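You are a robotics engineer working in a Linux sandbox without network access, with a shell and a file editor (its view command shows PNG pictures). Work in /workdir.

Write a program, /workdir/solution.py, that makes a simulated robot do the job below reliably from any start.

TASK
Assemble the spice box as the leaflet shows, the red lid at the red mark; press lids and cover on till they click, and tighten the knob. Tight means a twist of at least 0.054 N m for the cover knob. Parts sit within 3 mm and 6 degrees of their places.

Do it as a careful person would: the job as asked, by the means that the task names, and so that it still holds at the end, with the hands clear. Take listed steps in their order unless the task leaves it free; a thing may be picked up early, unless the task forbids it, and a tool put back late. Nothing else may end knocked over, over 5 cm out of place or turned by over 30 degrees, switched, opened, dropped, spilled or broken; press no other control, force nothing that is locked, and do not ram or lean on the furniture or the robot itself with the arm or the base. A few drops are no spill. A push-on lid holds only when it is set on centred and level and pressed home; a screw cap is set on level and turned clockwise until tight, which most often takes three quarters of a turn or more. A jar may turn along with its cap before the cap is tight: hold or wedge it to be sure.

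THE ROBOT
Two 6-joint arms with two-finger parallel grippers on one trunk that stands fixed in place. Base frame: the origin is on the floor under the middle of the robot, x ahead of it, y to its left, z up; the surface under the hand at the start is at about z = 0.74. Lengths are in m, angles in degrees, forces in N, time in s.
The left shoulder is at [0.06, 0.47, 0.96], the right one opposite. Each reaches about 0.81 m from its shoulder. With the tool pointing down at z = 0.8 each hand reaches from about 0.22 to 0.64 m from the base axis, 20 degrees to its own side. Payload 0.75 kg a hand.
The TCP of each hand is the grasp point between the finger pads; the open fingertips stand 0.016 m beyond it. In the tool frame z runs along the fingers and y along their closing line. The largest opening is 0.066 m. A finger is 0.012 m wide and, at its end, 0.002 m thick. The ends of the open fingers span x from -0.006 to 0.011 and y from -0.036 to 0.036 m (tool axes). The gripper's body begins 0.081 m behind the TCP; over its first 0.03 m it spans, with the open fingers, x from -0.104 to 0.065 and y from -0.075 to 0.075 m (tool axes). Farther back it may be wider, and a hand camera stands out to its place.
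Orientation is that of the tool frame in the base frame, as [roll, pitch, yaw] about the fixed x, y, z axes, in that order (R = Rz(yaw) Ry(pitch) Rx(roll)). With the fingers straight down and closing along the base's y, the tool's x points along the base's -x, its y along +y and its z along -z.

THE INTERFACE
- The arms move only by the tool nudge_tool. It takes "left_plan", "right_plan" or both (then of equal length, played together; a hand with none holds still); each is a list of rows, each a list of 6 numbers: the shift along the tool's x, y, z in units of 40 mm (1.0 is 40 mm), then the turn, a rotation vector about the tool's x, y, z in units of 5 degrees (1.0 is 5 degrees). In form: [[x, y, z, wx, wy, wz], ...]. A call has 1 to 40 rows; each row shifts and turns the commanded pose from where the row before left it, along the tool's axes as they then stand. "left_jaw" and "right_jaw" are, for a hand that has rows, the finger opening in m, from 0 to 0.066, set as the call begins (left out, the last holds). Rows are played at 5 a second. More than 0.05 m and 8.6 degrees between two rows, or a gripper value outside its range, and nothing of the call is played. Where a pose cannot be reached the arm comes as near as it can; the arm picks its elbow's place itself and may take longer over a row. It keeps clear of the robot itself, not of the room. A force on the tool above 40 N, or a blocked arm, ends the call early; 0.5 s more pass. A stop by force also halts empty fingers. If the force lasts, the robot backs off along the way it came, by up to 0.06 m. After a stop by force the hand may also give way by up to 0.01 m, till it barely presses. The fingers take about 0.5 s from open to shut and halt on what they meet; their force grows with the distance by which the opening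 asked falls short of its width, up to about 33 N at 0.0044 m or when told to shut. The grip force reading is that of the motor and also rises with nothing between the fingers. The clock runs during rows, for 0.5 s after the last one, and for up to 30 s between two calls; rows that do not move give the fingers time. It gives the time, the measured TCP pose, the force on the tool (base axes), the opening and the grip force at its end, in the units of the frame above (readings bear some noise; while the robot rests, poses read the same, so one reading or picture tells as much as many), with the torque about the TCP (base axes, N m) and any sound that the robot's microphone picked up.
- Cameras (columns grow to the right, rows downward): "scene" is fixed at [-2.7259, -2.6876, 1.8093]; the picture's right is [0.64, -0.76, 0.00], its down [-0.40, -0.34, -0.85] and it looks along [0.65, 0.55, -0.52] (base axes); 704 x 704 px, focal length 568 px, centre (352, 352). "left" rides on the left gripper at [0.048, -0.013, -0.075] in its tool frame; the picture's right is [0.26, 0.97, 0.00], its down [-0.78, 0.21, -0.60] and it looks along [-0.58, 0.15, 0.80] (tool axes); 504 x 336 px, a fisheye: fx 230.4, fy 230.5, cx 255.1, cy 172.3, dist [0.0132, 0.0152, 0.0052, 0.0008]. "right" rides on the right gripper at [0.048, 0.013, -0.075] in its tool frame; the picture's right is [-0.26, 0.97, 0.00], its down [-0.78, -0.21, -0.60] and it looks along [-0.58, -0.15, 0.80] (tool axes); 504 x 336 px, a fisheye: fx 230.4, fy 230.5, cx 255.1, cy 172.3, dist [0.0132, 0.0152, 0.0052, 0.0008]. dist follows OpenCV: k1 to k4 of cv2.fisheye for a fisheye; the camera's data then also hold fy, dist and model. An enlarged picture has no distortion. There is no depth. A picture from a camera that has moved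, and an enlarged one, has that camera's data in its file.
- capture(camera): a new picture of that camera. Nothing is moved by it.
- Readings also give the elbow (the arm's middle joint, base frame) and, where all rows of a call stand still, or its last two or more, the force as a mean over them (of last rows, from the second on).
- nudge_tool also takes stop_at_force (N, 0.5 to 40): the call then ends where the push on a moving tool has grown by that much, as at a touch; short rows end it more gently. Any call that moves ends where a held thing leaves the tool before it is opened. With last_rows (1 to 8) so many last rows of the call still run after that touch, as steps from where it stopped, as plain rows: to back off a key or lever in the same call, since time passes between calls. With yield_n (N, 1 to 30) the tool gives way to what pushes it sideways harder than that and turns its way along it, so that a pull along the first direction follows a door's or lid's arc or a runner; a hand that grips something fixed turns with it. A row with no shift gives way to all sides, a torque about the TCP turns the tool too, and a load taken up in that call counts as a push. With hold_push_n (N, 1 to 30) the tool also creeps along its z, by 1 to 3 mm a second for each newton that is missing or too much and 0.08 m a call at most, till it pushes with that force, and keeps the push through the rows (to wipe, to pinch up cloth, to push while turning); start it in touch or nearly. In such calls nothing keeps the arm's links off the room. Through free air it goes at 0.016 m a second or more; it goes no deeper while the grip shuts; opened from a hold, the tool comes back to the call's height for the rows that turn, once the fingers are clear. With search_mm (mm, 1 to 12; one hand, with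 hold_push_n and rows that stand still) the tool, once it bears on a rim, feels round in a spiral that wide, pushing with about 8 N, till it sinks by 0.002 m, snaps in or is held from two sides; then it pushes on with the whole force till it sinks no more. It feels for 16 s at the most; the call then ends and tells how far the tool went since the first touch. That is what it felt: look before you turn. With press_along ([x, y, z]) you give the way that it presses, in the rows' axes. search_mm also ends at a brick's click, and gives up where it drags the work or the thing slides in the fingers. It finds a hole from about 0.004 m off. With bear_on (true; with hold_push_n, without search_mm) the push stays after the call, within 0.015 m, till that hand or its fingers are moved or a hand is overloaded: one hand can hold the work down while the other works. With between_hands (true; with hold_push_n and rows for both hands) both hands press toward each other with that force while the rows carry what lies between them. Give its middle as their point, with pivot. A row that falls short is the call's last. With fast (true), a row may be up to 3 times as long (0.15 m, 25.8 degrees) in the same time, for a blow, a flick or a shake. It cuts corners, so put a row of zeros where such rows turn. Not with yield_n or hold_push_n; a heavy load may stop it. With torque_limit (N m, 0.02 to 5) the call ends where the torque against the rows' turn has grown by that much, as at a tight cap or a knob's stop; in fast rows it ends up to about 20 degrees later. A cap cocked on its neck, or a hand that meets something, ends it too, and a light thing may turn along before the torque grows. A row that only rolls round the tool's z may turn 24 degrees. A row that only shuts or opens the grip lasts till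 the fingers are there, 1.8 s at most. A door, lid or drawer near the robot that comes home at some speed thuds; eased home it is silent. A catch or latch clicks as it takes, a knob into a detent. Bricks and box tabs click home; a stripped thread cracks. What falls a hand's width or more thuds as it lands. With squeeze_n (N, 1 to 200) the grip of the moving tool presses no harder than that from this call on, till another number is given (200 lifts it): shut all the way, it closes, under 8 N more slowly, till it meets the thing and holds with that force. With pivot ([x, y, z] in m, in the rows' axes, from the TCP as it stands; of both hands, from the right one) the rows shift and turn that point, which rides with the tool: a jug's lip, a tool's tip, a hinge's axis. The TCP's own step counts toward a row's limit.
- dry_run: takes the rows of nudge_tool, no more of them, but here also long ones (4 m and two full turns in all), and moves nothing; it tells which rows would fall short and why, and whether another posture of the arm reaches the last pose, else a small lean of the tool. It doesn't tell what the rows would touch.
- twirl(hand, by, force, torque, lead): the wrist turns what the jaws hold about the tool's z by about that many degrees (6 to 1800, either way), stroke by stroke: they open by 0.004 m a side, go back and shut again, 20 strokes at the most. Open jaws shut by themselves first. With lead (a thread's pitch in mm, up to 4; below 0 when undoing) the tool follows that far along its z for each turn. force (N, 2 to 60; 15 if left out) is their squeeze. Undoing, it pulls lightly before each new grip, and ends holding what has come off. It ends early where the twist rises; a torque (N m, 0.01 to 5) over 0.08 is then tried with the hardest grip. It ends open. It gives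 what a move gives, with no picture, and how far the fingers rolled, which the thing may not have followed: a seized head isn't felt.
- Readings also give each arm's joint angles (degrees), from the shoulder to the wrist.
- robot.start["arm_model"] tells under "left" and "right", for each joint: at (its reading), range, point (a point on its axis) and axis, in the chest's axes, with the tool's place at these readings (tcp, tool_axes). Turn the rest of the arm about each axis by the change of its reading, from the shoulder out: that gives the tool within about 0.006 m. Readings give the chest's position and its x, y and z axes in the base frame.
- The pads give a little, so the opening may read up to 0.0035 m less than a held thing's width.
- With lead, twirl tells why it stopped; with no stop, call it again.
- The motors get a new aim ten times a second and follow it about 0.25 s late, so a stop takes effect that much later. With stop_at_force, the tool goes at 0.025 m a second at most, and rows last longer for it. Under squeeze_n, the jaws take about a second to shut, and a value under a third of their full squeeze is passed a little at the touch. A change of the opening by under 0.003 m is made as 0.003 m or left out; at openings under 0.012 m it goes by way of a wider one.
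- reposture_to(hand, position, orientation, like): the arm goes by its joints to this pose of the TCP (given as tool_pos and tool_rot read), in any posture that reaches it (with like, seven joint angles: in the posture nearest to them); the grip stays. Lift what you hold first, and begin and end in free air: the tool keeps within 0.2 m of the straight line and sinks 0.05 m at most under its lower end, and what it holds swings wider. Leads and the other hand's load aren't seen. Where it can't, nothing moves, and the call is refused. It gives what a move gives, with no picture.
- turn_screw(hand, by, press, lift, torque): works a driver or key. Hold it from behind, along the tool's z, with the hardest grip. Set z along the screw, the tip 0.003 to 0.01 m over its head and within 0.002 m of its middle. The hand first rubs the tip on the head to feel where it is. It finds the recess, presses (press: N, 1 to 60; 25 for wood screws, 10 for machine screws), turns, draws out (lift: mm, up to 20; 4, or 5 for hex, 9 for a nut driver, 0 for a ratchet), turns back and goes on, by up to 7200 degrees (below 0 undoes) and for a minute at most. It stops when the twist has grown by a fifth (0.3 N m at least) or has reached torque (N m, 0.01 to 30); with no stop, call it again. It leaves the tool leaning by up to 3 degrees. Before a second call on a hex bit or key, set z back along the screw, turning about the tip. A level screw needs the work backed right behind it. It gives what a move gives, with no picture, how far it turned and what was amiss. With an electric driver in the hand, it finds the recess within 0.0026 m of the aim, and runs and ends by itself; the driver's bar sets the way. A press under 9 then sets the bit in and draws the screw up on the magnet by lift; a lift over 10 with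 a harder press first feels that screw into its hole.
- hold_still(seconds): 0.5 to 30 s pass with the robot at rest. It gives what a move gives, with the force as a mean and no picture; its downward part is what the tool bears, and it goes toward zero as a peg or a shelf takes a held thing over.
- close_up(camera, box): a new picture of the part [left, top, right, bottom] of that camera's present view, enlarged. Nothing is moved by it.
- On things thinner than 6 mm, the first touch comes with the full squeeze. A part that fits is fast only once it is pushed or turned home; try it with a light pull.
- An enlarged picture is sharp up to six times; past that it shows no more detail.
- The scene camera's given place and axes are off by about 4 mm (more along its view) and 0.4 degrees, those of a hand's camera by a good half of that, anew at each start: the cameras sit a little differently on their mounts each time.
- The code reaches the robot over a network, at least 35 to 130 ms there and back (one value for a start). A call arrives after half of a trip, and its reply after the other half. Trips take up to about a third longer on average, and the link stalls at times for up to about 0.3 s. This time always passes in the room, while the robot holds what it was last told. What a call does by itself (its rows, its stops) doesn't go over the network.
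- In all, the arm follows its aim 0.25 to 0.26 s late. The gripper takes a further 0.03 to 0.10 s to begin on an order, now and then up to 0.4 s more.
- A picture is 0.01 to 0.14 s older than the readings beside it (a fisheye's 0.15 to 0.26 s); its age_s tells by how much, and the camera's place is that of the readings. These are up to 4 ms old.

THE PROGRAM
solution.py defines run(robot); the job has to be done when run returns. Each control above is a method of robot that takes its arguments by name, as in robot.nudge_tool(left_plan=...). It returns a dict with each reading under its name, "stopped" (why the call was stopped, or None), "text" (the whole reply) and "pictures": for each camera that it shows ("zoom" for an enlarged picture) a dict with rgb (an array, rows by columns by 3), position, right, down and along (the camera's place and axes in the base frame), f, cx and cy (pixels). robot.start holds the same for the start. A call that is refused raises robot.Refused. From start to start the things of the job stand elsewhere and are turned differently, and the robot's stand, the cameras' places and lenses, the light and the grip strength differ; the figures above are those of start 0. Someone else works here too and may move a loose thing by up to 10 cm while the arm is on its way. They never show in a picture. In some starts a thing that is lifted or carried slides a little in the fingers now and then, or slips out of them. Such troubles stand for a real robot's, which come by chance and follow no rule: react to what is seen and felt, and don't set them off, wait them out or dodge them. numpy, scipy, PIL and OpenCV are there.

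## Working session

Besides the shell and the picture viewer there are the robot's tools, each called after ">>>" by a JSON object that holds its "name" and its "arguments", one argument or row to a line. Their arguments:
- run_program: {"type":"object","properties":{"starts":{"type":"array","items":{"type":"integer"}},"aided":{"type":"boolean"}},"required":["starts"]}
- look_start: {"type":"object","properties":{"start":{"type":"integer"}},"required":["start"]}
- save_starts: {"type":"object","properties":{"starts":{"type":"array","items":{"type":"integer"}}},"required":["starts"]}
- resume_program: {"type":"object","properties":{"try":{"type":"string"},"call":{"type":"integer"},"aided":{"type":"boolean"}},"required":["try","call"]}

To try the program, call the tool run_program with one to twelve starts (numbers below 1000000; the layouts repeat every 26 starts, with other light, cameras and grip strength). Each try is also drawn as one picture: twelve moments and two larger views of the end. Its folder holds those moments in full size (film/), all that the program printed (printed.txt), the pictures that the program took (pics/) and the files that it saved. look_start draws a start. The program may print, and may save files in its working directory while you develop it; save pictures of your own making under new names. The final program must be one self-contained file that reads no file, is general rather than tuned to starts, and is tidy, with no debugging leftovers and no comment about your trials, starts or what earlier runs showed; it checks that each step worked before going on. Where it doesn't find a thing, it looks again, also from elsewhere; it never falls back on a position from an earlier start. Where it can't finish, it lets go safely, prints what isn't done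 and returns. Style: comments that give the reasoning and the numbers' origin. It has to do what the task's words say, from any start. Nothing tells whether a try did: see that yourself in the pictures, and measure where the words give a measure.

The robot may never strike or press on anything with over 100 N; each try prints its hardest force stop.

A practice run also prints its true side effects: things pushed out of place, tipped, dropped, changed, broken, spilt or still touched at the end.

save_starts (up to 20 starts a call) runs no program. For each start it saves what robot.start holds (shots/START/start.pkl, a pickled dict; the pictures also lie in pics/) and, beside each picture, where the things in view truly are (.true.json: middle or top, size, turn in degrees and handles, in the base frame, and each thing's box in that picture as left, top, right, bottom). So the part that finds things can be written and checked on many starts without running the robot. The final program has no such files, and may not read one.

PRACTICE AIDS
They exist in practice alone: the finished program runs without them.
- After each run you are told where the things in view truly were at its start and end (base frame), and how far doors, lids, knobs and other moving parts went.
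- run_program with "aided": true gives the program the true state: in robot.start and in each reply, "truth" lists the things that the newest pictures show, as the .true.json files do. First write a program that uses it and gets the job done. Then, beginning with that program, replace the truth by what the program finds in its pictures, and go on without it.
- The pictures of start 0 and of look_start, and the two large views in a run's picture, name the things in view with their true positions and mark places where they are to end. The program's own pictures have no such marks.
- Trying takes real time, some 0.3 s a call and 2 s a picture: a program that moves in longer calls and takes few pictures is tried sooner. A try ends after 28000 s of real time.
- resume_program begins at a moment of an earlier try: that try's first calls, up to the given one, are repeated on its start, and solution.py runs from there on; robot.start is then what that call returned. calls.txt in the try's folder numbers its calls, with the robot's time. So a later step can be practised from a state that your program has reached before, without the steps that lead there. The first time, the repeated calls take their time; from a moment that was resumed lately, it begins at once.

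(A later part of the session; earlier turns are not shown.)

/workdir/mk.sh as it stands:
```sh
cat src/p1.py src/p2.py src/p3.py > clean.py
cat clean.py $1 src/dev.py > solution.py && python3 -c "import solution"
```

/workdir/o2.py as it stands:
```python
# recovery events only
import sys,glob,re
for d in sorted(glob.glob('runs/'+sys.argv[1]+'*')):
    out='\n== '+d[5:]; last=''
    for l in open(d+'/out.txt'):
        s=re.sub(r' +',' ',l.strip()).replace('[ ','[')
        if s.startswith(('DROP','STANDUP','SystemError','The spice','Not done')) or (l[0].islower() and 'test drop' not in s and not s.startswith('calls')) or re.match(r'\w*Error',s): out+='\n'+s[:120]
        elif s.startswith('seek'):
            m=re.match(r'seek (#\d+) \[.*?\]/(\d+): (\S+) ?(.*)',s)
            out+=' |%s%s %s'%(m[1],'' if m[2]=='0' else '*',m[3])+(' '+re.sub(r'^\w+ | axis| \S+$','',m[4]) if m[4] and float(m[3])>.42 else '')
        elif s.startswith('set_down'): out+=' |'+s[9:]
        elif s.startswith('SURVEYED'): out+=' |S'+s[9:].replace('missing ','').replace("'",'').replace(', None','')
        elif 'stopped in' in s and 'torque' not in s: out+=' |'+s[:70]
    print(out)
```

```bash
cd /workdir && sed -n 1,340p src/p3.py
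```

```text
# ------------------------------------------------------------------ the job

# Heights of a part's foot over the tin's, measured in pictures: where it first meets its seat, and home.
CUP_ENTRY, CUP_HOME = mm(15, 4)
LID_ENTRY, LID_HOME = mm(49, 43)
COVER_ENTRY, COVER_HOME = mm(33, 20.3)
KNOB_ENTRY, KNOB_ON_STUD, KNOB_HOME = COVER_HOME + mm(75, 70.5, 64.8)
PUSHES = (8, 18, 28, 38, 48)              # N asked; friction leaves 35 of the last, and a push fit takes up to 25
TWIST = 0.1                               # N m; nearly twice the 0.054 asked, as the reading is rough
TILTS, TURNS = np.arange(-10, 46, 5), np.arange(-90, 91, 10)          # of the hand; flatter, it sees too little
# Where to look for things: four spots on the left half of the area, and their mirror images on the right.
SPOTS = np.array([[0.42, 0.06, TABLE], [0.60, 0.10, TABLE], [0.58, 0.32, TABLE], [0.33, 0.27, TABLE]])
WANTED = [(CUP, None)] * 7 + [(LID, colour) for colour in LID_SEATS] + [(COVER, None), (KNOB, None)]
AWKWARD = 5                               # the cost of a move at which a second grip is worth thinking of
# A way to move a part: the tool's axes to take it and to put it, and the spot on the table if it goes to one.
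Move = namedtuple('Move', 'cost arm part take put spot')
# Least scores of fit(). In the open a part reaches 0.2 to 0.6 and a look-alike under 0.17. At its
# known place it still shows 0.09 in the hand's shade, against 0.02 for bare table.
FOUND, STILL_THERE = 0.18, 0.06


def grip_point(part, R):
    """TCP for tool axes R with the pads on the part's axis, the fingertips at its grip height and off the table."""
    axis = part.R[:, 2]
    ahead = np.maximum(0.005, (axis @ R @ (PAD - FINGER[:2]).T).max(-1))
    p = part.X + np.multiply.outer(part.kind.grip + ahead, axis) - R @ PAD
    p[..., 2] += np.maximum(0, TABLE + 0.006 - fingertips(p, R))
    return p


def fingertips(p, R):
    """Their height."""
    return p[..., 2] + (R @ FINGER[:2].T)[..., 2, :].min(-1)


def colour_name(view, points, table, slack=0.4):
    """The lid colour seen at the points, if any. The nearest two, red and orange, are 0.6 apart on this scale."""
    seen = np.log((view.colour(points) + 20) / (table + 20))
    misses = {name: norm(seen - np.log(colour)) for name, colour in COLOURS.items()}
    name = min(misses, key=misses.get)
    return name if misses[name] < slack else None


def upright(part, about):
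    """The part stood upright without moving its point 'about'."""
    R = swing(part.R[:, 2], UP) @ part.R
    return part.at(part.point(about) - R @ about, R)


class Job:
    def __init__(self, robot):
        self.arms = [Arm(robot, 'right'), Arm(robot, 'left')]
        self.arm = self.arms[0]           # the one at work; the other is parked
        self.tin = None
        self.loose = []                   # parts that lie about
        self.ground = []                  # points where things were seen standing: between them there is table
        self.origin = None                # where and how the held part can be set down if its step fails
        self.tried = []                   # the arm and tool axes of this step's earlier tries
        self.lost = None                  # where the hand was when a step failed
        self.tight = False

    def use(self, arm):
        if arm is not self.arm:
            self.arm.park()
        self.arm = arm
        return arm

    def things(self, but=None):
        return [thing for thing in (self.tin, *self.loose) if thing is not but]

    def near(self, part):
        """The things that may hide some of the part."""
        return [thing for thing in self.things() if 0.02 < apart(thing.X, part.X) < thing.kind.radius + 0.15]

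    # -------------------------------------------------------------- finding things

    def rounds(self):
        """Go from spot to spot, then again turned to either side."""
        for turn in (0, 35, -35):
            for arm in sorted(self.arms, key=lambda arm: arm is not self.arm):
                for X in SPOTS * [1, np.sign(arm.shoulder[1]), 1]:
                    self.use(arm).face(X, 5, turn)
                    yield

    def sight_tin(self, lean):
        """The tin as the hand now sees it, turned to its red mark, and the picture; None if it is not in sight."""
        view, guesses = self.arm.look(), []
        for guess in Plan(view).tin():
            if self.tin:                  # it looks the same every sixth of a turn, but what is in it does not
                sixths = np.round((bearing(self.tin.R[:, 0]) - bearing(guess.R[:, 0])) / 60)
                guess = self.tin.at(guess.X, guess.R @ yawed(60 * sixths))
            guesses.append(fit(view, guess, 4, (lean, lean, 3)))
        tin = max(guesses, key=lambda guess: guess.score, default=None)
        if tin is None or tin.score < STILL_THERE:
            return None, None
        view = self.arm.look(tin.X + 0.02 * UP, 0.125)
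        tin = fit(view, tin, 2, (lean, lean, 1))
        # The mark is a 36 mm long red stretch of the rim; steel and table have a redness under 0.1.
        mark = np.c_[np.full(9, 100.7), np.linspace(-10, 10, 9), np.full(9, 32)] / 1000
        red, green, _ = np.array([view.colour(tin.point(mark @ R.T)) for R in yawed(np.arange(6) * 60)]).T
        redness = np.nan_to_num((red - green) / (red + green + 20))
        if redness.max() > 0.2:
            tin.R = tin.R @ yawed(60 * redness.argmax())
        elif not self.tin:
            return None, None
        return (tin, view) if tin.score > FOUND else (None, None)

    def find_tin(self, lean):
        for _ in self.rounds():
            tin, _ = self.sight_tin(lean)
            if tin:
                self.tin = upright(tin, ZERO)
                return
        raise Trouble('the tin was not found')

    def calibrate(self):
        """Learn how each tool is off its readings: the tin must come out upright and in one place in all views."""
        sightings = []
        for arm in sorted(self.arms, key=lambda arm: arm is not self.arm):
            count = 0
            for tilt, turn in ((5, 0), (10, 45), (30, 0), (10, -45), (20, -20), (20, 20), (0, 20)):
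                self.use(arm).face(self.tin.X, tilt, turn, 0.25)
                if arm.camera_score < 0.85:
                    arm.check_camera()
                tin, view = self.sight_tin(3)
                if tin:
                    sightings.append([arm, view, view.R.T @ (tin.X - view.t), view.R.T @ tin.R])
                    count += 1
                if count == 4:
                    break
            if count < 2:
                raise Trouble(f'the {arm.name} hand did not get the tin in sight')

        def misses(x):
            # Scales: what the task gives for the errors, and how well one picture tells the tin's pose.
            for arm, values in zip(self.arms, x[:18].reshape(2, 9)):
                arm.errors, arm.offset = np.radians(2.5) * values[:6], 0.004 * values[6:]
            self.tin = self.tin.at(np.r_[x[18:20], TABLE], yawed(x[20]))
            result = [x[:18]]
            for arm, view, X, R in sightings:
                arm.mounted(view)
                result += [(view.t + view.R @ X - self.tin.X) / 0.002,
                           np.degrees(turn_of(view.R @ R @ self.tin.R.T)) / [0.5, 0.5, 0.3]]
            return np.concatenate(result)
        x = np.r_[np.zeros(18), self.tin.X[:2], bearing(self.tin.R[:, 0])]
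        for _ in range(2):                # the second time the fits start from upright, where they go wrong least
            x = least_squares(misses, x, loss='soft_l1', f_scale=2, x_scale='jac').x
            misses(x)
            for sighting in sightings:
                view = sighting[1]
                tin = fit(view, self.tin.at(view.t + view.R @ sighting[2]), 2, 0.7)
                sighting[2:] = view.R.T @ (tin.X - view.t), view.R.T @ tin.R

    def missing(self):
        wanted = WANTED[len(self.tin.contents):]
        for part in self.loose:
            if (part.kind, part.colour) in wanted:
                wanted.remove((part.kind, part.colour))
        return wanted

    def scan(self):
        """Add the parts in sight: round edges name places, and an enlarged picture of each decides."""
        plan = Plan(self.arm.look())
        table = plan.table_colour()
        # Lids go first, as their colours tell them from all else. The numbers are the least that
        # the rings of true parts score, and how many places are worth an enlarged picture.
        for kind, least, most in ((LID, 0.6, 9), (COVER, 0.22, 2), (KNOB, 0.5, 2), (CUP, 0.33, 9)):
            for X in plan.places(kind, least):
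                part = Part(kind, X)
                if any(apart(X, thing.X) < kind.radius + thing.kind.radius - 0.006 for thing in self.things()):
                    continue
                if kind is LID:
                    part.colour = colour_name(plan.view, part.point(circle(0.017, 0.009)), table)
                if kind is KNOB and colour_name(plan.view, part.point(circle(0.008, 0.026)), table) != 'black':
                    continue
                if (kind, part.colour) not in self.missing() or most == 0:
                    continue
                most -= 1
                part = measure(self.look_at(part), part, (4, 4, 1.5), 0.5, self.near(part))
                if part.score * min(1, part.shown / 0.85) > FOUND and abs(part.X[2] - TABLE) < 0.0045:
                    self.loose.append(part.at(np.r_[part.X[:2], TABLE], EYE))

    def survey(self):
        """Map the loose parts afresh."""
        self.loose = []
        for _ in self.rounds():
            self.scan()
            if not self.missing():
                break
        self.ground += [thing.hull()[:, :2] for thing in self.things()]

    def look_at(self, part):
        return self.arm.look(part.point(part.kind.height / 2 * UP), part.kind.radius + 0.025)

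    def credit(self, patch, part, table):
        """The score of a fallen part's pose, or 0 if it has the wrong colour, floats or lies inside something."""
        hull, blocks = part.hull(), np.vstack([thing.blocks() for thing in self.things()])
        middle, low = hull.mean(0), hull[:, 2].min()
        under = blocks[apart(blocks, middle) < blocks[:, 3] + part.kind.radius + 0.01]
        within = (apart(blocks, middle) < blocks[:, 3]) & (blocks[:, 2] > middle[2] + 0.003) & (blocks[:, 3] < 0.1)
        if not TABLE - 0.006 < low < max([TABLE, *under[:, 2]]) + 0.006 or within.any():
            return 0.
        body = part.point(np.vstack([circle(radius / 2, z) for radius, z in part.kind.profiles[0]]))
        if part.kind in (LID, KNOB):
            fitting = colour_name(patch.view, body, table, 0.7) == (part.colour or 'black')
        else:                             # steel is no more colourful than the table that it mirrors
            fitting = np.ptp(np.log(patch.view.colour(body) + 20)) < np.ptp(np.log(table + 20)) + 0.15
        return fitting * (patch.support(part) / 2 + part.score)

    def search(self, X, turn):
        """The likeliest missing part round X on the table or on the tin, and its credit."""
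        arm = self.use(min(self.arms, key=lambda arm: apart(X, arm.shoulder) - 0.1 * (arm is self.arm)))
        X = np.r_[X[:2], TABLE + 0.04]
        if apart(X, self.tin.X) < TIN.radius:
            X[2] = max(X[2], self.tin.blocks()[:, 2].max() - 0.01)
        arm.face(X, 5, turn, 0.24)
        table, view = Plan(arm.look()).table_colour(), arm.look(X, 0.1)
        patch = Patch(view, X, [fit(view, self.tin, 3, 0.6), *self.loose])
        parts = [measure(view, guess, (3, 3, 10), 8, axes=swing(UP, unit(view.t - guess.X)))
                 for kind, colour in dict.fromkeys(self.missing()) for guess in patch.poses(Part(kind, X, colour=colour))]
        return max(((part, self.credit(patch, part, table)) for part in parts), key=lambda pair: pair[1], default=(None, 0))

    def find_fallen(self):
        """Search patch by patch, outward from where the part was lost. It has to show alike from two sides."""
        steps = np.arange(-4, 5) * 0.11
        patches = [X for X in self.lost + np.stack(np.meshgrid(steps, steps, 0), -1).reshape(-1, 3)
                   if ((X[:2] > AREA[0]) & (X[:2] < AREA[1])).all()]
        for X in sorted(patches, key=lambda X: apart(X, self.lost)):
            first, credit = self.search(X, 0)
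            if credit > 0.42:
                part, credit = self.search(first.X, 40)
                if credit > 0.5 and norm(part.hull().mean(0) - first.hull().mean(0)) < 0.015:
                    part.fallen = True
                    self.loose.append(part)
                    return part
        raise Trouble(f'the {self.missing()[0][0].name} was not found')

    # -------------------------------------------------------------- choosing a grip

    def grips(self, arm, part, opening, but, tilts=TILTS, turns=TURNS):
        """For each tilt against the part's axis, the cost and the tool axes of the best grip; infinite for none."""
        R = part.R @ arm.facing(part.X, np.repeat(tilts, len(turns)), np.tile(turns, len(tilts)))
        p = grip_point(part, R)
        # A little tilt keeps the hand's front camera off the leaflet; much of it gives a poor, flat view.
        tilt = np.degrees(np.arctan2(-R[:, 2, 0], -R[:, 2, 2]))
        turn = (bearing(R[:, :, 1].T) - bearing(part.X - arm.shoulder) + 90) % 360 - 180
        cost = ((tilt - 10) / 35) ** 2 + (turn / 60) ** 2
        cost += np.maximum(arm.strain(p, R), arm.strain(p + 0.09 * UP, R))
        cost[abs(R[:, 2, 1]) > 0.15] = np.inf                         # the fingers come straight down on either side
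        for other, earlier in self.tried:  # what went wrong once is better done a little differently
            cost += (other is arm) * (norm(turn_of(R @ earlier.T), axis=1) < np.radians(12))
        able = np.isfinite(cost)
        P = p[able, None] + hand_points(opening) @ R[able].swapaxes(1, 2)
        for block in np.vstack([STAND, [0, 0, TABLE, 100], *(thing.blocks() for thing in self.things(but))]):
            if able.any() and apart(block, part.X) < block[3] + 0.2:
                gap = np.hypot(np.maximum(apart(P, block) - block[3], 0), np.maximum(P[..., 2] - block[2], 0)).min(1)
                cost[able] += np.where(gap > 0.002, 2 * np.maximum(0, 1 - gap / 0.012) ** 2, np.inf)
        best = cost.reshape(len(tilts), -1).argmin(1) + len(turns) * np.arange(len(tilts))
        return cost[best], R[best]

    def leg(self, arm, part, X, start=None):
        """The best way for an arm to take the part to X, from where it stands or from another start."""
        taking, take = self.grips(arm, part if start is None else part.at(start), part.kind.opening, part)
        putting, put = self.grips(arm, part.at(X), part.kind.release, part)
        i = (taking + putting).argmin()   # the tilt has to be the same at both ends
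        return Move(taking[i] + putting[i], arm, part, take[i], put[i], None)

    def righting(self, arm, part, spot):
        """The best way to take a fallen part to a spot. The hand turns it by 90 degrees at most, so it may still lean."""
        before, after = np.arange(-10, 181, 10), np.arange(-10, 61, 10)
        taking, take = self.grips(arm, part, part.kind.opening, part, before, np.arange(-180, 180, 10))
        putting, put = self.grips(arm, part.at(spot, EYE), part.kind.opening, part, after)
        total = taking[:, None] + putting + abs(before[:, None] - after) / 4
        i, j = np.unravel_index(total.argmin(), total.shape)
        return Move(total[i, j], arm, part, take[i], put[j], spot)

    def free_spots(self, part):
        """Bare places on the table round the tin, those first that both arms reach best."""
        spots = np.vstack([self.tin.X + circle(TIN.radius + part.kind.radius + gap, 0, 36) for gap in (0.025, 0.06)])
        spots[:, 2] = TABLE
        free = Delaunay(np.vstack(self.ground)).find_simplex(spots[:, :2]) >= 0
        for thing in self.things(part):
            free &= apart(spots, thing.X) > thing.kind.radius + part.kind.radius + 0.02
        return sorted(spots[free], key=lambda X: max(apart(X, arm.shoulder) for arm in self.arms))

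    def direct(self, part, X):
        return min((self.leg(arm, part, X) for arm in self.arms), key=lambda move: move.cost)

    def relay(self, part, X):
        """The best move to a free spot from which the part can be taken on to X, costed for both."""
        moves = [Move(np.inf, None, part, None, None, None)]
        for spot in self.free_spots(part)[::2][:6]:
            move = self.direct(part, spot)
            if move.cost < np.inf:
                onward = min(self.leg(arm, part, X, spot).cost for arm in self.arms)
                moves.append(move._replace(cost=move.cost + onward + 1, spot=spot))
        return min(moves, key=lambda move: move.cost)

    def choose(self, parts, X):
        """Which part to take to X and how. If no arm reaches both ends well, it first goes to a spot between."""
        parts = sorted(parts, key=lambda part: apart(part.X, X))[:3]
        move = min((self.direct(part, X) for part in parts), key=lambda move: move.cost)
        if move.cost > AWKWARD:
            move = min(move, self.relay(move.part, X), key=lambda move: move.cost)
        if move.cost == np.inf:
            raise Trouble(f'there is no way to take the {move.part.kind.name} to its place')
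        return move

    # -------------------------------------------------------------- taking and carrying

    def headroom(self):
        """A height at which the TCP of an empty hand passes over everything."""
        return max(thing.blocks()[:, 2].max() for thing in self.things()) + 0.05

    def sight(self, part, shift):
        lean = 3 if part.fallen else 0.5
        found = measure(self.look_at(part), part, (shift, shift, min(shift, 3)), lean, self.near(part))
        if found.score < STILL_THERE:
            raise Trouble(f'the {part.kind.name} is not to be seen where it was')
        return found if part.fallen else upright(found, part.kind.grip * UP)

    def grasp(self, kind):
        self.arm.set_jaw(0)
        if not -0.005 < self.arm.width - kind.width < 0.002:          # the pads give by up to 3.5 mm
            raise Trouble(f'the fingers closed to {self.arm.width:.4f} m, which is not the {kind.name}')

    def pick(self, part, R, origin=None):
        arm, kind = self.arm, part.kind
        above = (part.hull()[:, 2].max() + 0.008 - fingertips(grip_point(part, R), R)) * UP
        arm.travel(grip_point(part, R) + above + 0.027 * UP, R, self.headroom(), kind.opening)
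        seen = self.sight(part, 5)
        for attempt in range(6):          # a second look also shows whether it still stands where it did
            arm.approach(grip_point(seen, R) + above, R, 0.3 if attempt else 0.7)
            seen = self.sight(seen, 2)
            # The pads are 10 mm wide, and the open fingers have 7 mm or more to spare on each side.
            miss = (arm.p - grip_point(seen, R)) * [1, 1, 0] @ R
            if abs(miss[0]) < 0.0025 and abs(miss[1]) < 0.003:
                break
```

```bash
cd /workdir && sed -n 341,664p src/p3.py; cat src/dev.py
```

```text
        else:
            raise Trouble(f'the hand does not come to rest over the {kind.name}')
        arm.sink(grip_point(seen, R), R)
        self.grasp(kind)
        self.loose.remove(part)
        self.origin = origin or (seen.X, R)
        arm.held = seen.at(arm.R.T @ (seen.X - arm.p), arm.R.T @ seen.R)
        arm.move((arm.p + 0.02 * UP, R), step=0.01)
        self.in_hand(arm.look(arm.p, kind.radius + 0.03), gain=-1)

    def in_hand(self, view, others=(), gain=0.06):
        """Measure the held part. The fingers centre it and square it, but it may slide and swivel between them.

        Steel before steel misleads, so the pose known so far stands unless a new one scores more by gain.
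        """
        arm, kind, known = self.arm, self.arm.held.kind, self.arm.load()
        R = swing(arm.held.R[:, 2], unit(arm.held.R[:, 2] * [1, 0, 1])) @ arm.held.R
        X = arm.held.point(kind.grip * UP) * [1, 0, 1] - kind.grip * R[:, 2]
        swivel = 0.1 if kind is KNOB else 3                           # too little of the knob shows to tell its lean
        part = measure(view, known.at(arm.p + arm.R @ X, arm.R @ R), (3, 0.25, 3), (0.2, swivel, 0.2), others, arm.R)
        known.score = measure(view, known, 0.01, 0.01, others).score
        if part.score < known.score + gain:
            return known
        arm.held = part.at(arm.R.T @ (part.X - arm.p), arm.R.T @ part.R)
        return part

    def holding_at(self, X, R):
        """The tool pose, with axes near R, that has the held part upright at X; a fallen one leans as R has it."""
        held = self.arm.held
        if not held.fallen:
            R = swing(R @ held.R[:, 2], UP) @ R
        return np.r_[(X - R @ held.X)[:2], X[2] - (held.hull() @ R[2]).min()], R

    def carry(self, X, R):
        """Take the held part's foot to X, 25 mm over what stands on the way."""
        arm = self.arm
        p, R = self.holding_at(X, R)
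        way = np.array([point for point, _ in arm.route((arm.p, arm.R), (p, R), 40)])
        room = arm.held.kind.radius + (0.2 if arm.held.fallen else 0.04)      # a hand laid flat comes as low as its load
        tops = [block[2] for thing in self.things() for block in thing.blocks() if apart(way, block).min() < block[3] + room]
        arm.travel(p, R, max([TABLE, *tops]) + 0.025 + p[2] - X[2])

    def let_go(self, opening):
        arm = self.arm
        arm.held = None
        arm.set_jaw(opening)
        arm.move(arm.eased(arm.p + 0.04 * UP, arm.R), step=0.01)

    def set_down(self, X, R):
        """Stand the held part on the table."""
        arm, part = self.arm, self.arm.held
        self.carry(X + 0.025 * UP, R)
        self.in_hand(arm.look(arm.p, part.kind.radius + 0.03))
        arm.approach(*self.holding_at(X + 0.008 * UP, R), 0.8)
        arm.sink(*self.holding_at(X, R), push=2)
        self.let_go(part.kind.opening if part.fallen else part.kind.release)

    def stand_up(self, part):
        """Take a fallen part to a free spot and turn it so far that it drops onto its foot, or next time will."""
        if part.kind is LID and part.R[2, 2] < 0.6:
            part.kind = OVERTURNED_LID
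        moves = [self.righting(arm, part, spot) for spot in self.free_spots(part)[::3][:6] for arm in self.arms]
        move = min(moves, key=lambda move: move.cost, default=None)
        if move is None or move.cost == np.inf:
            raise Trouble(f'there is no way to take up the fallen {part.kind.name}')
        arm = self.use(move.arm)
        self.tried.append((arm, move.take))
        self.pick(part, move.take, (move.spot, move.put))
        above = np.r_[arm.p[:2], self.headroom() + 0.03]
        arm.travel(*arm.eased(above, arm.facing(above, 10)), above[2])        # the wrist unwinds first
        self.lost = move.spot
        self.set_down(move.spot, move.put)

    # -------------------------------------------------------------- fitting parts

    def offset(self, place, doubt):
        """From one picture of both: the held part's foot less a place in the tin."""
        kind = self.arm.held.kind
        view = self.arm.look(self.tin.point(place) + 0.01 * UP, {COVER: 0.16, KNOB: 0.08}.get(kind, 0.11))
        tin = fit(view, self.tin, doubt, (0.6, 0.6, doubt / 2), [self.arm.load()])
        if tin.score < STILL_THERE:
            raise Trouble('the tin is not to be seen where it was')
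        self.tin = upright(tin, place)
        return self.in_hand(view, [tin]).X - tin.point(place)

    def line_up(self, place, R):
        """Bring the held part's foot 4 mm over a place in the tin, to within the 1 mm that the chamfers take up."""
        for attempt in range(10):
            self.arm.approach(*self.holding_at(self.tin.point(place) + 0.004 * UP, R), 0.3 if attempt else 0.7)
            if norm(self.offset(place, 1.5)[:2]) < 0.001:
                return
        raise Trouble(f'the {self.arm.held.kind.name} does not come in line with its place')

    def lower(self, place, R):
        """Let a cup or the knob down; it is in if its foot gets to the place."""
        for push in (0, 5):
            self.arm.sink(*self.holding_at(self.tin.point(place), R), push)
            miss = self.offset(place, 1.5)
            if miss[2] < 0.0022 and norm(miss[:2]) < 0.003:
                return True
        return False

    def press(self, place, R):
        """Push a lid or the cover on, harder each time, till it snaps."""
        pose = self.holding_at(self.tin.point(place) + 0.001 * UP, R)
        for push in PUSHES:
            reply = self.arm.sink(*pose, push, may_stop=True)
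            if reply['stopped'] or 'snap' in reply['text']:
                break
        return 'snap' in reply['text']

    def install(self, seat, entry, home, R):
        arm, kind = self.arm, self.arm.held.kind
        entry, home = seat + entry * UP, seat + home * UP
        self.carry(self.tin.point(entry) + {CUP: 0.045, COVER: 0.04}.get(kind, 0.028) * UP, R)
        self.offset(entry, 4)
        for _ in range(3):
            self.line_up(entry, R)
            if self.press(home, R) if kind in (LID, COVER) else self.lower(home, R):
                break
        else:
            raise Trouble(f'the {kind.name} does not go home')
        pose, arm.held = self.holding_at(self.tin.point(home), R), None
        self.tin.take_in(kind, home)
        arm.sink(*pose)                   # no push is left when the fingers open
        if kind is COVER:
            self.draw_near()
        self.let_go(kind.release)
        self.check_last()

    def screwing_arm(self):
        """The arm that best holds its hand upright over the knob, and how far the box had better come toward it."""
        X, needs = self.tin.point((KNOB_ON_STUD + 0.03) * UP), []
        for arm in self.arms:
            shifts = np.outer(np.arange(0, 0.2, 0.004), unit((arm.shoulder - X) * [1, 1, 0]))
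            easy = arm.strain(X + shifts, np.tile(arm.facing(X, 0), (len(shifts), 1, 1))) < 0.1
            needs.append((arm, shifts[np.argmax(easy) if easy.any() else -1]))
        return min(needs, key=lambda need: norm(need[1]))

    def draw_near(self):
        """Slide the closed box by its boss into that arm's reach, by 30 mm at most, so that it keeps its place."""
        arm, shift = self.arm, self.screwing_arm()[1]
        if norm(shift) > 0.005:
            before = arm.p
            arm.move((before + unit(shift) * min(norm(shift), 0.03), arm.R), step=0.004)
            self.tin = self.tin.at(self.tin.X + (arm.p - before) * [1, 1, 0])

    def check_last(self, doubt=2.5):
        """See that the part last fitted is in its place, if need be from other sides as well. Returns its height."""
        kind, home = self.tin.contents[-1]
        slack, yaw = np.full(3, 1.5), 1
        if kind is KNOB:                  # it may be anywhere on its thread, and the box may have turned with it
            home, slack, yaw = (KNOB_ON_STUD + KNOB_HOME) / 2 * UP, np.array([0.7, 0.7, 3]), 4
        rest = self.tin.at(self.tin.X)
        rest.take_out_last()
        for turn in (0, 30, -30):
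            if turn:
                self.arm.face(rest.point(home), 10, turn, 0.2)
            view = self.arm.look(rest.point(home + kind.height / 2 * UP), kind.radius + 0.06)
            part = Part(kind, rest.point(home))
            rest = upright(fit(view, rest, 4 if turn else doubt, (0.6, 0.6, yaw), [part]), home)
            part = measure(view, part.at(rest.point(home)), slack, 0.5, [rest])
            miss = part.X - rest.point(home)
            if part.score > 2 * STILL_THERE and norm(miss[:2]) < 0.003 and abs(miss[2]) < slack[2] / 500:
                self.tin = self.tin.at(rest.X, rest.R)
                return home[2] + miss[2]
        self.tin = rest
        raise Trouble(f'the {kind.name} is not seen in its place')

    def fetch(self, move):
        self.use(move.arm)
        self.tried += [(move.arm, move.take), (move.arm, move.put)]
        self.pick(move.part, move.take)
        if move.spot is not None:
            self.set_down(move.spot, move.put)
            self.loose.append(self.sight(move.part.at(move.spot), 4))

    def add(self, kind, colour, seat, entry, home):
        """Fetch a part and fit it."""
        for _ in range(3):
            parts = [part for part in self.loose if (part.kind, part.colour) == (kind, colour)]
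            if not parts:
                raise Trouble(f'the {kind.name} was not found')
            move = self.choose(parts, self.tin.point(seat + home * UP))
            self.fetch(move)
            if move.spot is None:
                return self.install(seat, entry, home, move.put)
        raise Trouble(f'the {kind.name} did not get to its place')

    def bring_out_lids(self):
        """A lid close behind the tin is reached across it. That is easier before the cups stand in the way."""
        empty, full = self.tin, self.tin.at(self.tin.X)
        for seat in SEATS:
            full.take_in(CUP, seat + CUP_HOME * UP)
        for lid in [part for part in self.loose if part.kind is LID]:
            X = full.point(SEATS[LID_SEATS[lid.colour]] + LID_HOME * UP)
            self.tin = full
            later = self.direct(lid, X).cost
            self.tin = empty
            if later > AWKWARD and (move := self.relay(lid, X)).cost < later:
                self.fetch(move)

    def stroke(self, height, degrees, step):
        """Grip the knob afresh, its foot being that high in the box, and turn it. Tells if the twist stopped it."""
        arm = self.arm
        arm.set_jaw(KNOB.opening)
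        arm.roll(-160 - np.degrees(arm.q[5]) * arm.clockwise, 20)     # the joint's range ends at 175 degrees
        # With the fingertips 11 mm over the foot, the pads are on the rim and clear of the cover's boss.
        p, R = arm.eased(self.tin.point((height + 0.011 + FINGER[0, 2]) * UP), swing(arm.R[:, 2], -UP) @ arm.R)
        for attempt in range(6):
            if apart(arm.p, p) < 0.002 and abs(arm.p[2] - p[2]) < 0.003 and norm(arm.R[:, 2] - R[:, 2]) < np.radians(1.2):
                break
            arm.approach(p, R, 0.5)
        else:
            raise Trouble('the hand does not come to rest round the knob')
        self.grasp(KNOB)
        return 'torque' in (arm.roll(degrees, step, torque_limit=TWIST, may_stop=True)['stopped'] or '')

    def tighten(self):
        """Screw the knob down by strokes of the last joint, with the hand upright on the stud's axis."""
        X = self.tin.point((KNOB_ON_STUD + 0.045) * UP)
        arm = self.use(self.screwing_arm()[0])
        arm.travel(X + 0.025 * UP, arm.facing(X, 10), self.headroom(), 0.066)
        self.check_last(4)
        arm.move(arm.eased(self.tin.point((KNOB_ON_STUD + 0.03) * UP), arm.facing(X, 0)), step=0.01)
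        height, tight = self.check_last(1.5), False
        for _ in range(12):               # six turns of a 1 mm thread take seven strokes
            # A stop in a fast stroke may be the box's inertia, so a slow twist has to stop as well.
            tight = self.stroke(height, 320, 10) and self.stroke(height, 20, 2)
            if tight:
                break
            height = max(KNOB_HOME, height - 0.001 * 320 / 360)
        arm.set_jaw(KNOB.opening)
        arm.roll(-np.degrees(arm.q[5]) * arm.clockwise, 20)
        arm.move((arm.p + 0.04 * UP, arm.facing(X, 10)), step=0.01)
        self.tight = tight and self.check_last(4) < KNOB_HOME + 0.002
        if not self.tight:
            raise Trouble('the knob is not tight')

    # -------------------------------------------------------------- the whole

    def free_hand(self):
        """Put back what the hand holds, and rise."""
        arm = self.arm
        if arm.held:
            self.set_down(*self.origin)
        else:
            self.let_go(min(max(arm.width, 0.025) + 0.007, 0.066))

    def prepare(self):
        for arm in self.arms:
            arm.park()
            arm.check_camera()
        self.find_tin(3)
        self.calibrate()
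        self.survey()

    def take_stock(self):
        """After a failure: empty the hand, find everything again, and stand up what has fallen."""
        self.free_hand()
        if not self.ground:
            return
        self.find_tin(0.6)
        for _ in range(4):
            self.survey()
            if not self.missing():
                return
            self.stand_up(self.find_fallen())
        raise Trouble('a fallen part does not stay upright')

    def centre_cup(self):
        self.bring_out_lids()
        self.add(CUP, None, SEATS[0], CUP_ENTRY, CUP_HOME)

    def outer_cup(self):
        """Far seats first, so that the camera behind the hand has a free view."""
        free = [seat for seat in SEATS if all(apart(seat, place) > 0 for _, place in self.tin.contents)]
        seat = max(free, key=lambda seat: apart(self.tin.point(seat), self.arms[1].shoulder))
        self.add(CUP, None, seat, CUP_ENTRY, CUP_HOME)

    def steps(self):
        """What is still to be done, in the leaflet's order, going by what the tin holds."""
        steps = [('finding the parts', self.prepare),
                 ('the centre cup', self.centre_cup),
                 *((f'outer cup {k}', self.outer_cup) for k in range(1, 7)),
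                 *((f'the {colour} lid', partial(self.add, LID, colour, SEATS[seat], LID_ENTRY, LID_HOME))
                   for colour, seat in LID_SEATS.items()),
                 ('the cover', partial(self.add, COVER, None, ZERO, COVER_ENTRY, COVER_HOME)),
                 ('the knob', partial(self.add, KNOB, None, ZERO, KNOB_ENTRY, KNOB_ON_STUD)),
                 ('tightening the knob', self.tighten)]
        return steps[1 + len(self.tin.contents) + self.tight:] if self.ground else steps

    def withdraw(self):
        """Leave the work with both hands empty and clear of it."""
        for step in (self.free_hand, self.free_hand, partial(self.let_go, 0.066), self.arm.park):
            try:
                if self.arm.held or self.arm.width < 0.04 or step == self.arm.park:
                    step()
            except Trouble as trouble:
                print(f'withdrawing: {trouble}')

    def run(self):
        """Go through the steps; each may fail five times."""
        failures, in_order = Counter(), True
        while (steps := self.steps()) and failures[steps[0][0]] < 6:
            name, step = steps[0]
            try:
                if in_order:
                    step()
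                    self.tried = []
                else:
                    self.take_stock()
                in_order = True
            except Trouble as trouble:
                print(f'{name}: {trouble}')
                failures[name] += 1
                if in_order:
                    in_order, self.lost = False, self.arm.p
        self.withdraw()
        print('Not done: ' + ', '.join(name for name, _ in steps) + '.' if steps else 'The spice box is assembled.')


def run(robot):
    Job(robot).run()


# ---- development wrapper: logs every call ----
import pickle as _pk, re as _re, sys as _sys, traceback as _tb, time as _time
np.set_printoptions(suppress=True, linewidth=170, precision=1, floatmode='fixed')
_S = dict(n=0, shot=0, truth={}, log=[], job=None)
class _Log:
    def __init__(s, robot):
        s._r = robot; s.start = robot.start; s.Refused = robot.Refused
        s._add('start', {}, robot.start)
    def _add(s, name, k, r):
        d = {a: b for a, b in r.items() if a != 'pictures'}
        d['pictures'] = {c: {a: b for a, b in p.items() if a != 'rgb'} for c, p in r.get('pictures', {}).items()}
        for c, p in r.get('pictures', {}).items():
            if c != 'scene' and name != 'nudge_tool':
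                d['pictures'][c]['png'] = cv2.imencode('.jpg', p['rgb'][:, :, ::-1], [1, 97])[1]
                p['n'] = _S['n']
        if 'truth' in r: _S['truth'] = r['truth']
        _S['log'].append((name, k, d))
    def __getattr__(s, name):
        f = getattr(s._r, name)
        def g(**k):
            r = f(**k); _S['n'] += 1
            s._add(name, k, r)
            ex = [l for l in r['text'].split('\n') if not _re.match(r'(clock|left_|right_|chest|\w+ joints allow|[\d.]+ times|picture)', l) and l.strip()]
            ex = [l.replace('; the commanded pose is now the measured one', '') for l in ex if l != 'taken']
            if ex: print('   #%d' % _S['n'], ' / '.join(ex)[:300])
            return r
        return g
_fit = fit
_FITS = []
def fit(view, part, shift, lean, others=(), axes=EYE, starts=24):
    f = _fit(view, part, shift, lean, others, axes, starts)
    t = ''
    T = [o for o in _S['truth'] if o['name'].endswith(part.kind.name)]
    if T:
        o = min(T, key=lambda o: apart(np.array(o['centre']), f.X))
        t = 'T%s' % ((f.X - [*o['centre'][:2], o['foot_top_z'][0]]) * 1000).round().astype(int) + (' tilt%d' % o['tilt'] if o['tilt'] else '')
    print('    #%d fit %s %.2f v%.1f d%s lean%s %s' % (view.picture.get('n', 0), part.colour or part.kind.name, f.score, f.shown, (f.X - part.X) * 1000, np.degrees(f.R[:2, 2]), t))
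    _FITS.append((view.picture.get('n', 0), view.R, view.t, f.kind.name, f.X, f.R, f.solids, f.score, part.X, part.R, shift, lean, axes, [(o.X, o.R, o.solids) for o in others]))
    return f
def _wrap(cls, name, before=None, after=None):
    f = getattr(cls, name)
    def g(self, *a, **k):
        if before: print(before(self, *a, **k))
        r = f(self, *a, **k)
        if after: print(after(self, r, *a, **k))
        return r
    setattr(cls, name, g)
def _tt(arm, R, X): return '%.0f/%.0f' % (np.degrees(np.arcsin(R[2, 0]) * -1), (bearing(-R[:, 0]) - bearing(X - arm.shoulder) + 180) % 360 - 180)
_wrap(Arm, 'check_camera', after=lambda s, r: ' camera %s %s %.2f' % (s.name, (s.camera_t - s.wide.t) * 1000, s.camera_score))
_wrap(Job, 'calibrate', after=lambda s, r: 'CAL ' + ' '.join('%s %s %s' % (a.name, np.degrees(a.errors), a.offset * 1000) for a in s.arms) + ' tin %s %.1f' % (s.tin.X * 1000, bearing(s.tin.R[:, 0])))
_colour_name = colour_name
def colour_name(view, points, table, slack=0.4):
    seen = np.log((view.colour(points) + 20) / (table + 20))
    m = sorted((round(float(norm(seen - np.log(c))), 2), n) for n, c in COLOURS.items())
    print('    fit colour %s %s' % (m[:2], (points.mean(0)[:2] * 1000).round().astype(int)))
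    return _colour_name(view, points, table, slack)
_wrap(Job, 'scan', before=lambda s: '  scan #%d %s' % (_S['n'], s.arm.name))
_wrap(Job, 'survey', before=lambda s: 'SURVEY #%d' % _S['n'], after=lambda s, r: 'SURVEYED #%d missing %s' % (_S['n'], [(k.name, c) for k, c in s.missing()]))
_wrap(Job, 'fetch', before=lambda s, m: 'PLAN #%d %s %s %s c%.1f %s %s' % (_S['n'], m.part.colour or m.part.kind.name, (m.part.X[:2] * 1000).round().astype(int), m.arm.name, m.cost, _tt(m.arm, m.take, m.part.X), '' if m.spot is None else 'RELAY %s' % (m.spot * 1000)))
_wrap(Job, 'pick', after=lambda s, r, *a: '  picked w%.1f held %s' % (s.arm.width * 1000, s.arm.held.X * 1000))
_wrap(Job, 'offset', after=lambda s, r, *a: '  offset %s' % (r * 1000))
_wrap(Job, 'check_last', after=lambda s, r, *a: '  h%.1f' % (r * 1000))
_wrap(Arm, 'sink', after=lambda s, r, p, R, push=0, **k: '  sink push %s err %s F%s' % (push, (s.p - p) * 1000, np.array(r[s.name + '_force'])))
_wrap(Job, 'stroke', after=lambda s, r, h, *a: '  stroke h%.1f %s J6 %.0f w%.1f M%.2f d%s' % ((h - KNOB_HOME) * 1000, r, np.degrees(s.arm.q[5]), s.arm.width * 1000, _S['log'][-1][2][s.arm.name + '_wrist_torque'][2], (s.arm.p - s.tin.point((h + .0274) * UP)) * 1000))
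_wrap(Arm, 'approach', after=lambda s, r, p, R, gain: '  app %s trim %s q %s way %s' % ((s.p - p) * 1000, (np.degrees(s.trim) * 100).round().astype(int), np.degrees(s.q).round().astype(int), s.way.astype(int)[1:3]))
class _Pk(_pk.Pickler):
    def persistent_id(s, o):
        if isinstance(o, _Log): return 'robot'
        if isinstance(o, Kind): return 'OVERTURNED_LID' if o is OVERTURNED_LID else o.name.upper()
        for c in (Job, Arm, View, Part):
            if o is c: return c.__name__
_steps = Job.steps
def _st(self):
    r = _steps(self)
    with open('state_%d.pkl' % _S['n'], 'wb') as f: _Pk(f).dump(('', self))
    if r: print('STEP #%d %s' % (_S['n'], r[0][0]))
    return r
Job.steps = _st
def _pose(p): return '%s %s axis %s %.2f' % (p.colour or p.kind.name, (p.hull().mean(0) * 1000).round().astype(int), (p.R[:, 2] * 100).round().astype(int), p.score)
def _sb(s, p):
    with open('state_%d.pkl' % _S['n'], 'wb') as f: _Pk(f).dump(('', s))
    return 'STANDUP #%d %s' % (_S['n'], _pose(p))
_wrap(Job, 'stand_up', before=_sb)
_wrap(Job, 'set_down', before=lambda s, X, R: '  set_down %s %s %s lean %.0f' % (s.arm.name, X * 1000, _tt(s.arm, R, X), np.degrees(np.arccos(min(1, (R @ s.arm.held.R)[2, 2])))))
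def _sf(s, r, X, turn):
    with open('seek_%d.pkl' % (_S['n'] - 2), 'wb') as f: _Pk(f).dump((X, s))
    return '  seek #%d %s/%d: %.2f %s' % (_S['n'] - 2, (X[:2] * 1000).round().astype(int), turn, r[1], _pose(r[0]) if r[1] > .4 else '')
_wrap(Job, 'search', after=_sf)
def _ff(s):
    with open('state_%d.pkl' % _S['n'], 'wb') as f: _Pk(f).dump(('', s))
    return 'FINDFALLEN #%d' % _S['n']
_wrap(Job, 'find_fallen', before=_ff)
_credit = Job.credit
def _cr(s, view, part, table):
    c = _credit(s, view, part, table)
    if c > 0.35: print('    fit credit %.2f %s' % (c, _pose(part)))
    return c
Job.credit = _cr
def _load(robot, path):
    class U(_pk.Unpickler):
        def persistent_load(s, k): return robot if k == 'robot' else globals()[k]
    X, job = U(open('/workdir/runs/' + path, 'rb')).load()
    job._X = X
    job.tight = getattr(job, 'tight', False)
    for p in job.things(): p.fallen = getattr(p, 'fallen', False)
    return job
def _state(robot, path, n):
    _S['n'] = n; _S['log'] += [_S['log'][0]] * n
    return _load(robot, '%s/state_%d.pkl' % (path, n))
_run = run
def run(robot):
    L = _Log(robot)
    out = _sys.stdout; _sys.stdout = open('out.txt', 'w')
    t0 = _time.process_time()
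    try: _run(L)
    except Exception: _tb.print_exc(file=_sys.stdout)
    finally:
        print('calls', _S['n'], 'cpu %.0f' % (_time.process_time() - t0))
        _sys.stdout.close(); _sys.stdout = out
        _pk.dump(_S['log'], open('log.pkl', 'wb')); _pk.dump(_FITS, open('fits.pkl', 'wb'))
        print(''.join(l for l in open('out.txt') if l[0].islower() or l.startswith(('The', 'Not', 'Trace')))[-700:])
```

```bash
cd /workdir && sh mk.sh && python3 o2.py 041 | cut -c1-170 | head -150
```

```text
== 041_start31 |S#74 []
DROP #107 spice cup at r141 -> [510 175 762] tilt 0 z [0.74, 0.785] |S#149 []
DROP #262 spice cup at r116 -> [387 170 762] tilt 0 z [0.74, 0.785] |S#294 []
DROP #374 black cup lid at r29 -> [461 51 800] tilt 0 z [0.789, 0.811] |S#405 [(lid, black)] |#406 0.64 [460 54 798] [0 1 100] |#409* 0.73 [460 54 797] [0 1 100]
STANDUP #411 black [460 54 797] axis [0 1 100] 0.43 |left [296.6 -28.2 740.0] 10/0 lean 0 |S#450 []
DROP #579 red cup lid at r47 -> [468 26 803] tilt 0 z [0.792, 0.814] |S#604 [(lid, red)] |#605 0.85 [468 29 803] [0 1 100] |#608* 0.82 [468 29 804] [0 0 100]
STANDUP #610 red [468 29 804] axis [0 0 100] 0.55 |left [281.8 -74.3 740.0] 20/-10 lean 0 |S#640 []
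DROP #677 clear cover at r90 -> [423 11 809] tilt 18 z [0.726, 0.891] |S#713 [(cover)] |#714 0.50 [419 6 832] [37 41 -83] |#717* 0.76 [422 10 822] [-2 -30 95]
STANDUP #719 cover [422 10 822] axis [-2 -30 95] 0.37 |right [279.0 -131.5 740.0] -0/0 lean 1 |S#749 []
the cover: the tin is not to be seen where it was |left [279.4 -136.0 738.8] 25/0 lean 1 |S#798 []
DROP #838 knob unseen |S#865 [(knob)] |#866 0.00 |#869 0.00 |#872 0.00 |#876 0.31 |#880 0.00 |#884 0.00 |#887 0.00 |#891 0.21 |#894 0.00 |#897 0.00 |#901 0.00 |#904 0.28 
SystemError: gave up searching

== 041_start34 |S#69 []
DROP #82 spice cup at r78 -> [429 134 776] tilt 0 z [0.754, 0.799] |S#131 [(cup)] |#133 0.70 [428 133 772] [0 1 100] |#136* 0.75 [428 134 773] [0 0 100]
STANDUP #138 cup [428 134 773] axis [0 0 100] 0.41 |left [320.2 -56.1 740.0] 10/0 lean 0 |S#187 []
DROP #324 cup unseen |S#357 []
DROP #435 black cup lid at r29 -> [482 50 787] tilt 180 z [0.776, 0.798] |S#465 [(lid, black)] |#466 0.56 [479 49 792] [-1 4 -100] |#469* 0.63 [481 50 786] [0 -1 -100]
STANDUP #471 black [481 50 786] axis [0 -1 -100] 0.38 |left [321.7 177.7 740.0] 60/-70 lean 79 |S#512 [(lid, black)] |#514 0.32 |#517 0.00 |#520 0.25 |#523 0.00 |#526 0.0
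SystemError: gave up searching

== 041_start36 |S#107 []
outer cup 1: the cup is not to be seen where it was |S#186 [(cup)] |#188 0.34 |#191 0.35 |#194 0.00 |#197 0.26 |#200 0.25 |#203 0.22 |#206 0.00 |#209 0.35 |#212 0.00 |#21
STANDUP #220 cup [334 192 769] axis [1 1 -100] 0.38 |left [310.2 34.4 740.0] 60/-70 lean 78 |S#289 [(cup)] |#290 0.79 [299 19 766] [65 76 -1] |#293* 0.00 |#296 0.00 |#299
SystemError: gave up searching

== 041_start38 |S#110 []
DROP #185 spice cup at r91 -> [422 6 773] tilt 75 z [0.737, 0.808] |S#238 [(cup)] |#239 0.78 [419 8 771] [53 -80 27] |#242* 0.60 [426 8 777] [-76 -59 -29]
STANDUP #244 cup [426 8 777] axis [-76 -59 -29] 0.31
outer cup 3: there is no way to take up the fallen cup |S#300 [(cup)] |#301 0.36 |#304 0.32 |#307 0.00 |#310 0.28 |#314 0.35 |#318 0.00 |#321 0.00 |#325 0.21 |#328 0.00 |
SystemError: gave up searching

== 041_start55 |S#99 []
DROP #111 spice cup at r117 -> [507 80 770] tilt 28 z [0.735, 0.806] |S#165 [(cup), (cup)] |#166 0.52 [509 70 782] [-88 47 -3] |#169* 0.71 [508 75 769] [20 45 87]
STANDUP #171 cup [508 75 769] axis [20 45 87] 0.36 |#179 stopped in row 5 (left hand): the held thing left the tool
the centre cup: the cup left the fingers |S#227 [(cup), (lid, blue)] |#228 0.26 |#231 0.33 |#234 0.90 [625 30 751] [1 0 100] |#237* 0.93 [625 31 751] [0 0 100]
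STANDUP #239 blue [625 31 751] axis [0 0 100] 0.47
the centre cup: the left arm cannot reach [0.6 0.0 0.9] |left [358.4 -164.4 740.0] 40/10 lean 0 |S#302 [(cup)] |#303 0.26 |#306 0.20 |#309 0.00 |#312 0.34 |#316 0.32 |#32
STANDUP #332 cup [343 177 758] axis [-1 0 100] 0.43 |left [312.9 7.4 740.0] 10/0 lean 0 |S#389 []
DROP #552 spice cup at r90 -> [431 7 773] tilt 75 z [0.739, 0.807] |S#596 [(cup), (lid, black), (lid, blue)] |#597 0.62 [435 1 776] [-12 95 -27] |#600* 0.53 [433 10 773] 
STANDUP #602 cup [433 10 773] axis [12 -96 26] 0.27
outer cup 6: there is no way to take up the fallen cup |S#645 [(cup), (lid, blue)] |#646 0.71 [431 12 773] [13 -97 23] |#649* 0.49 [426 7 771] [94 21 29] |#652 0.27 |#655
SystemError: gave up searching
```

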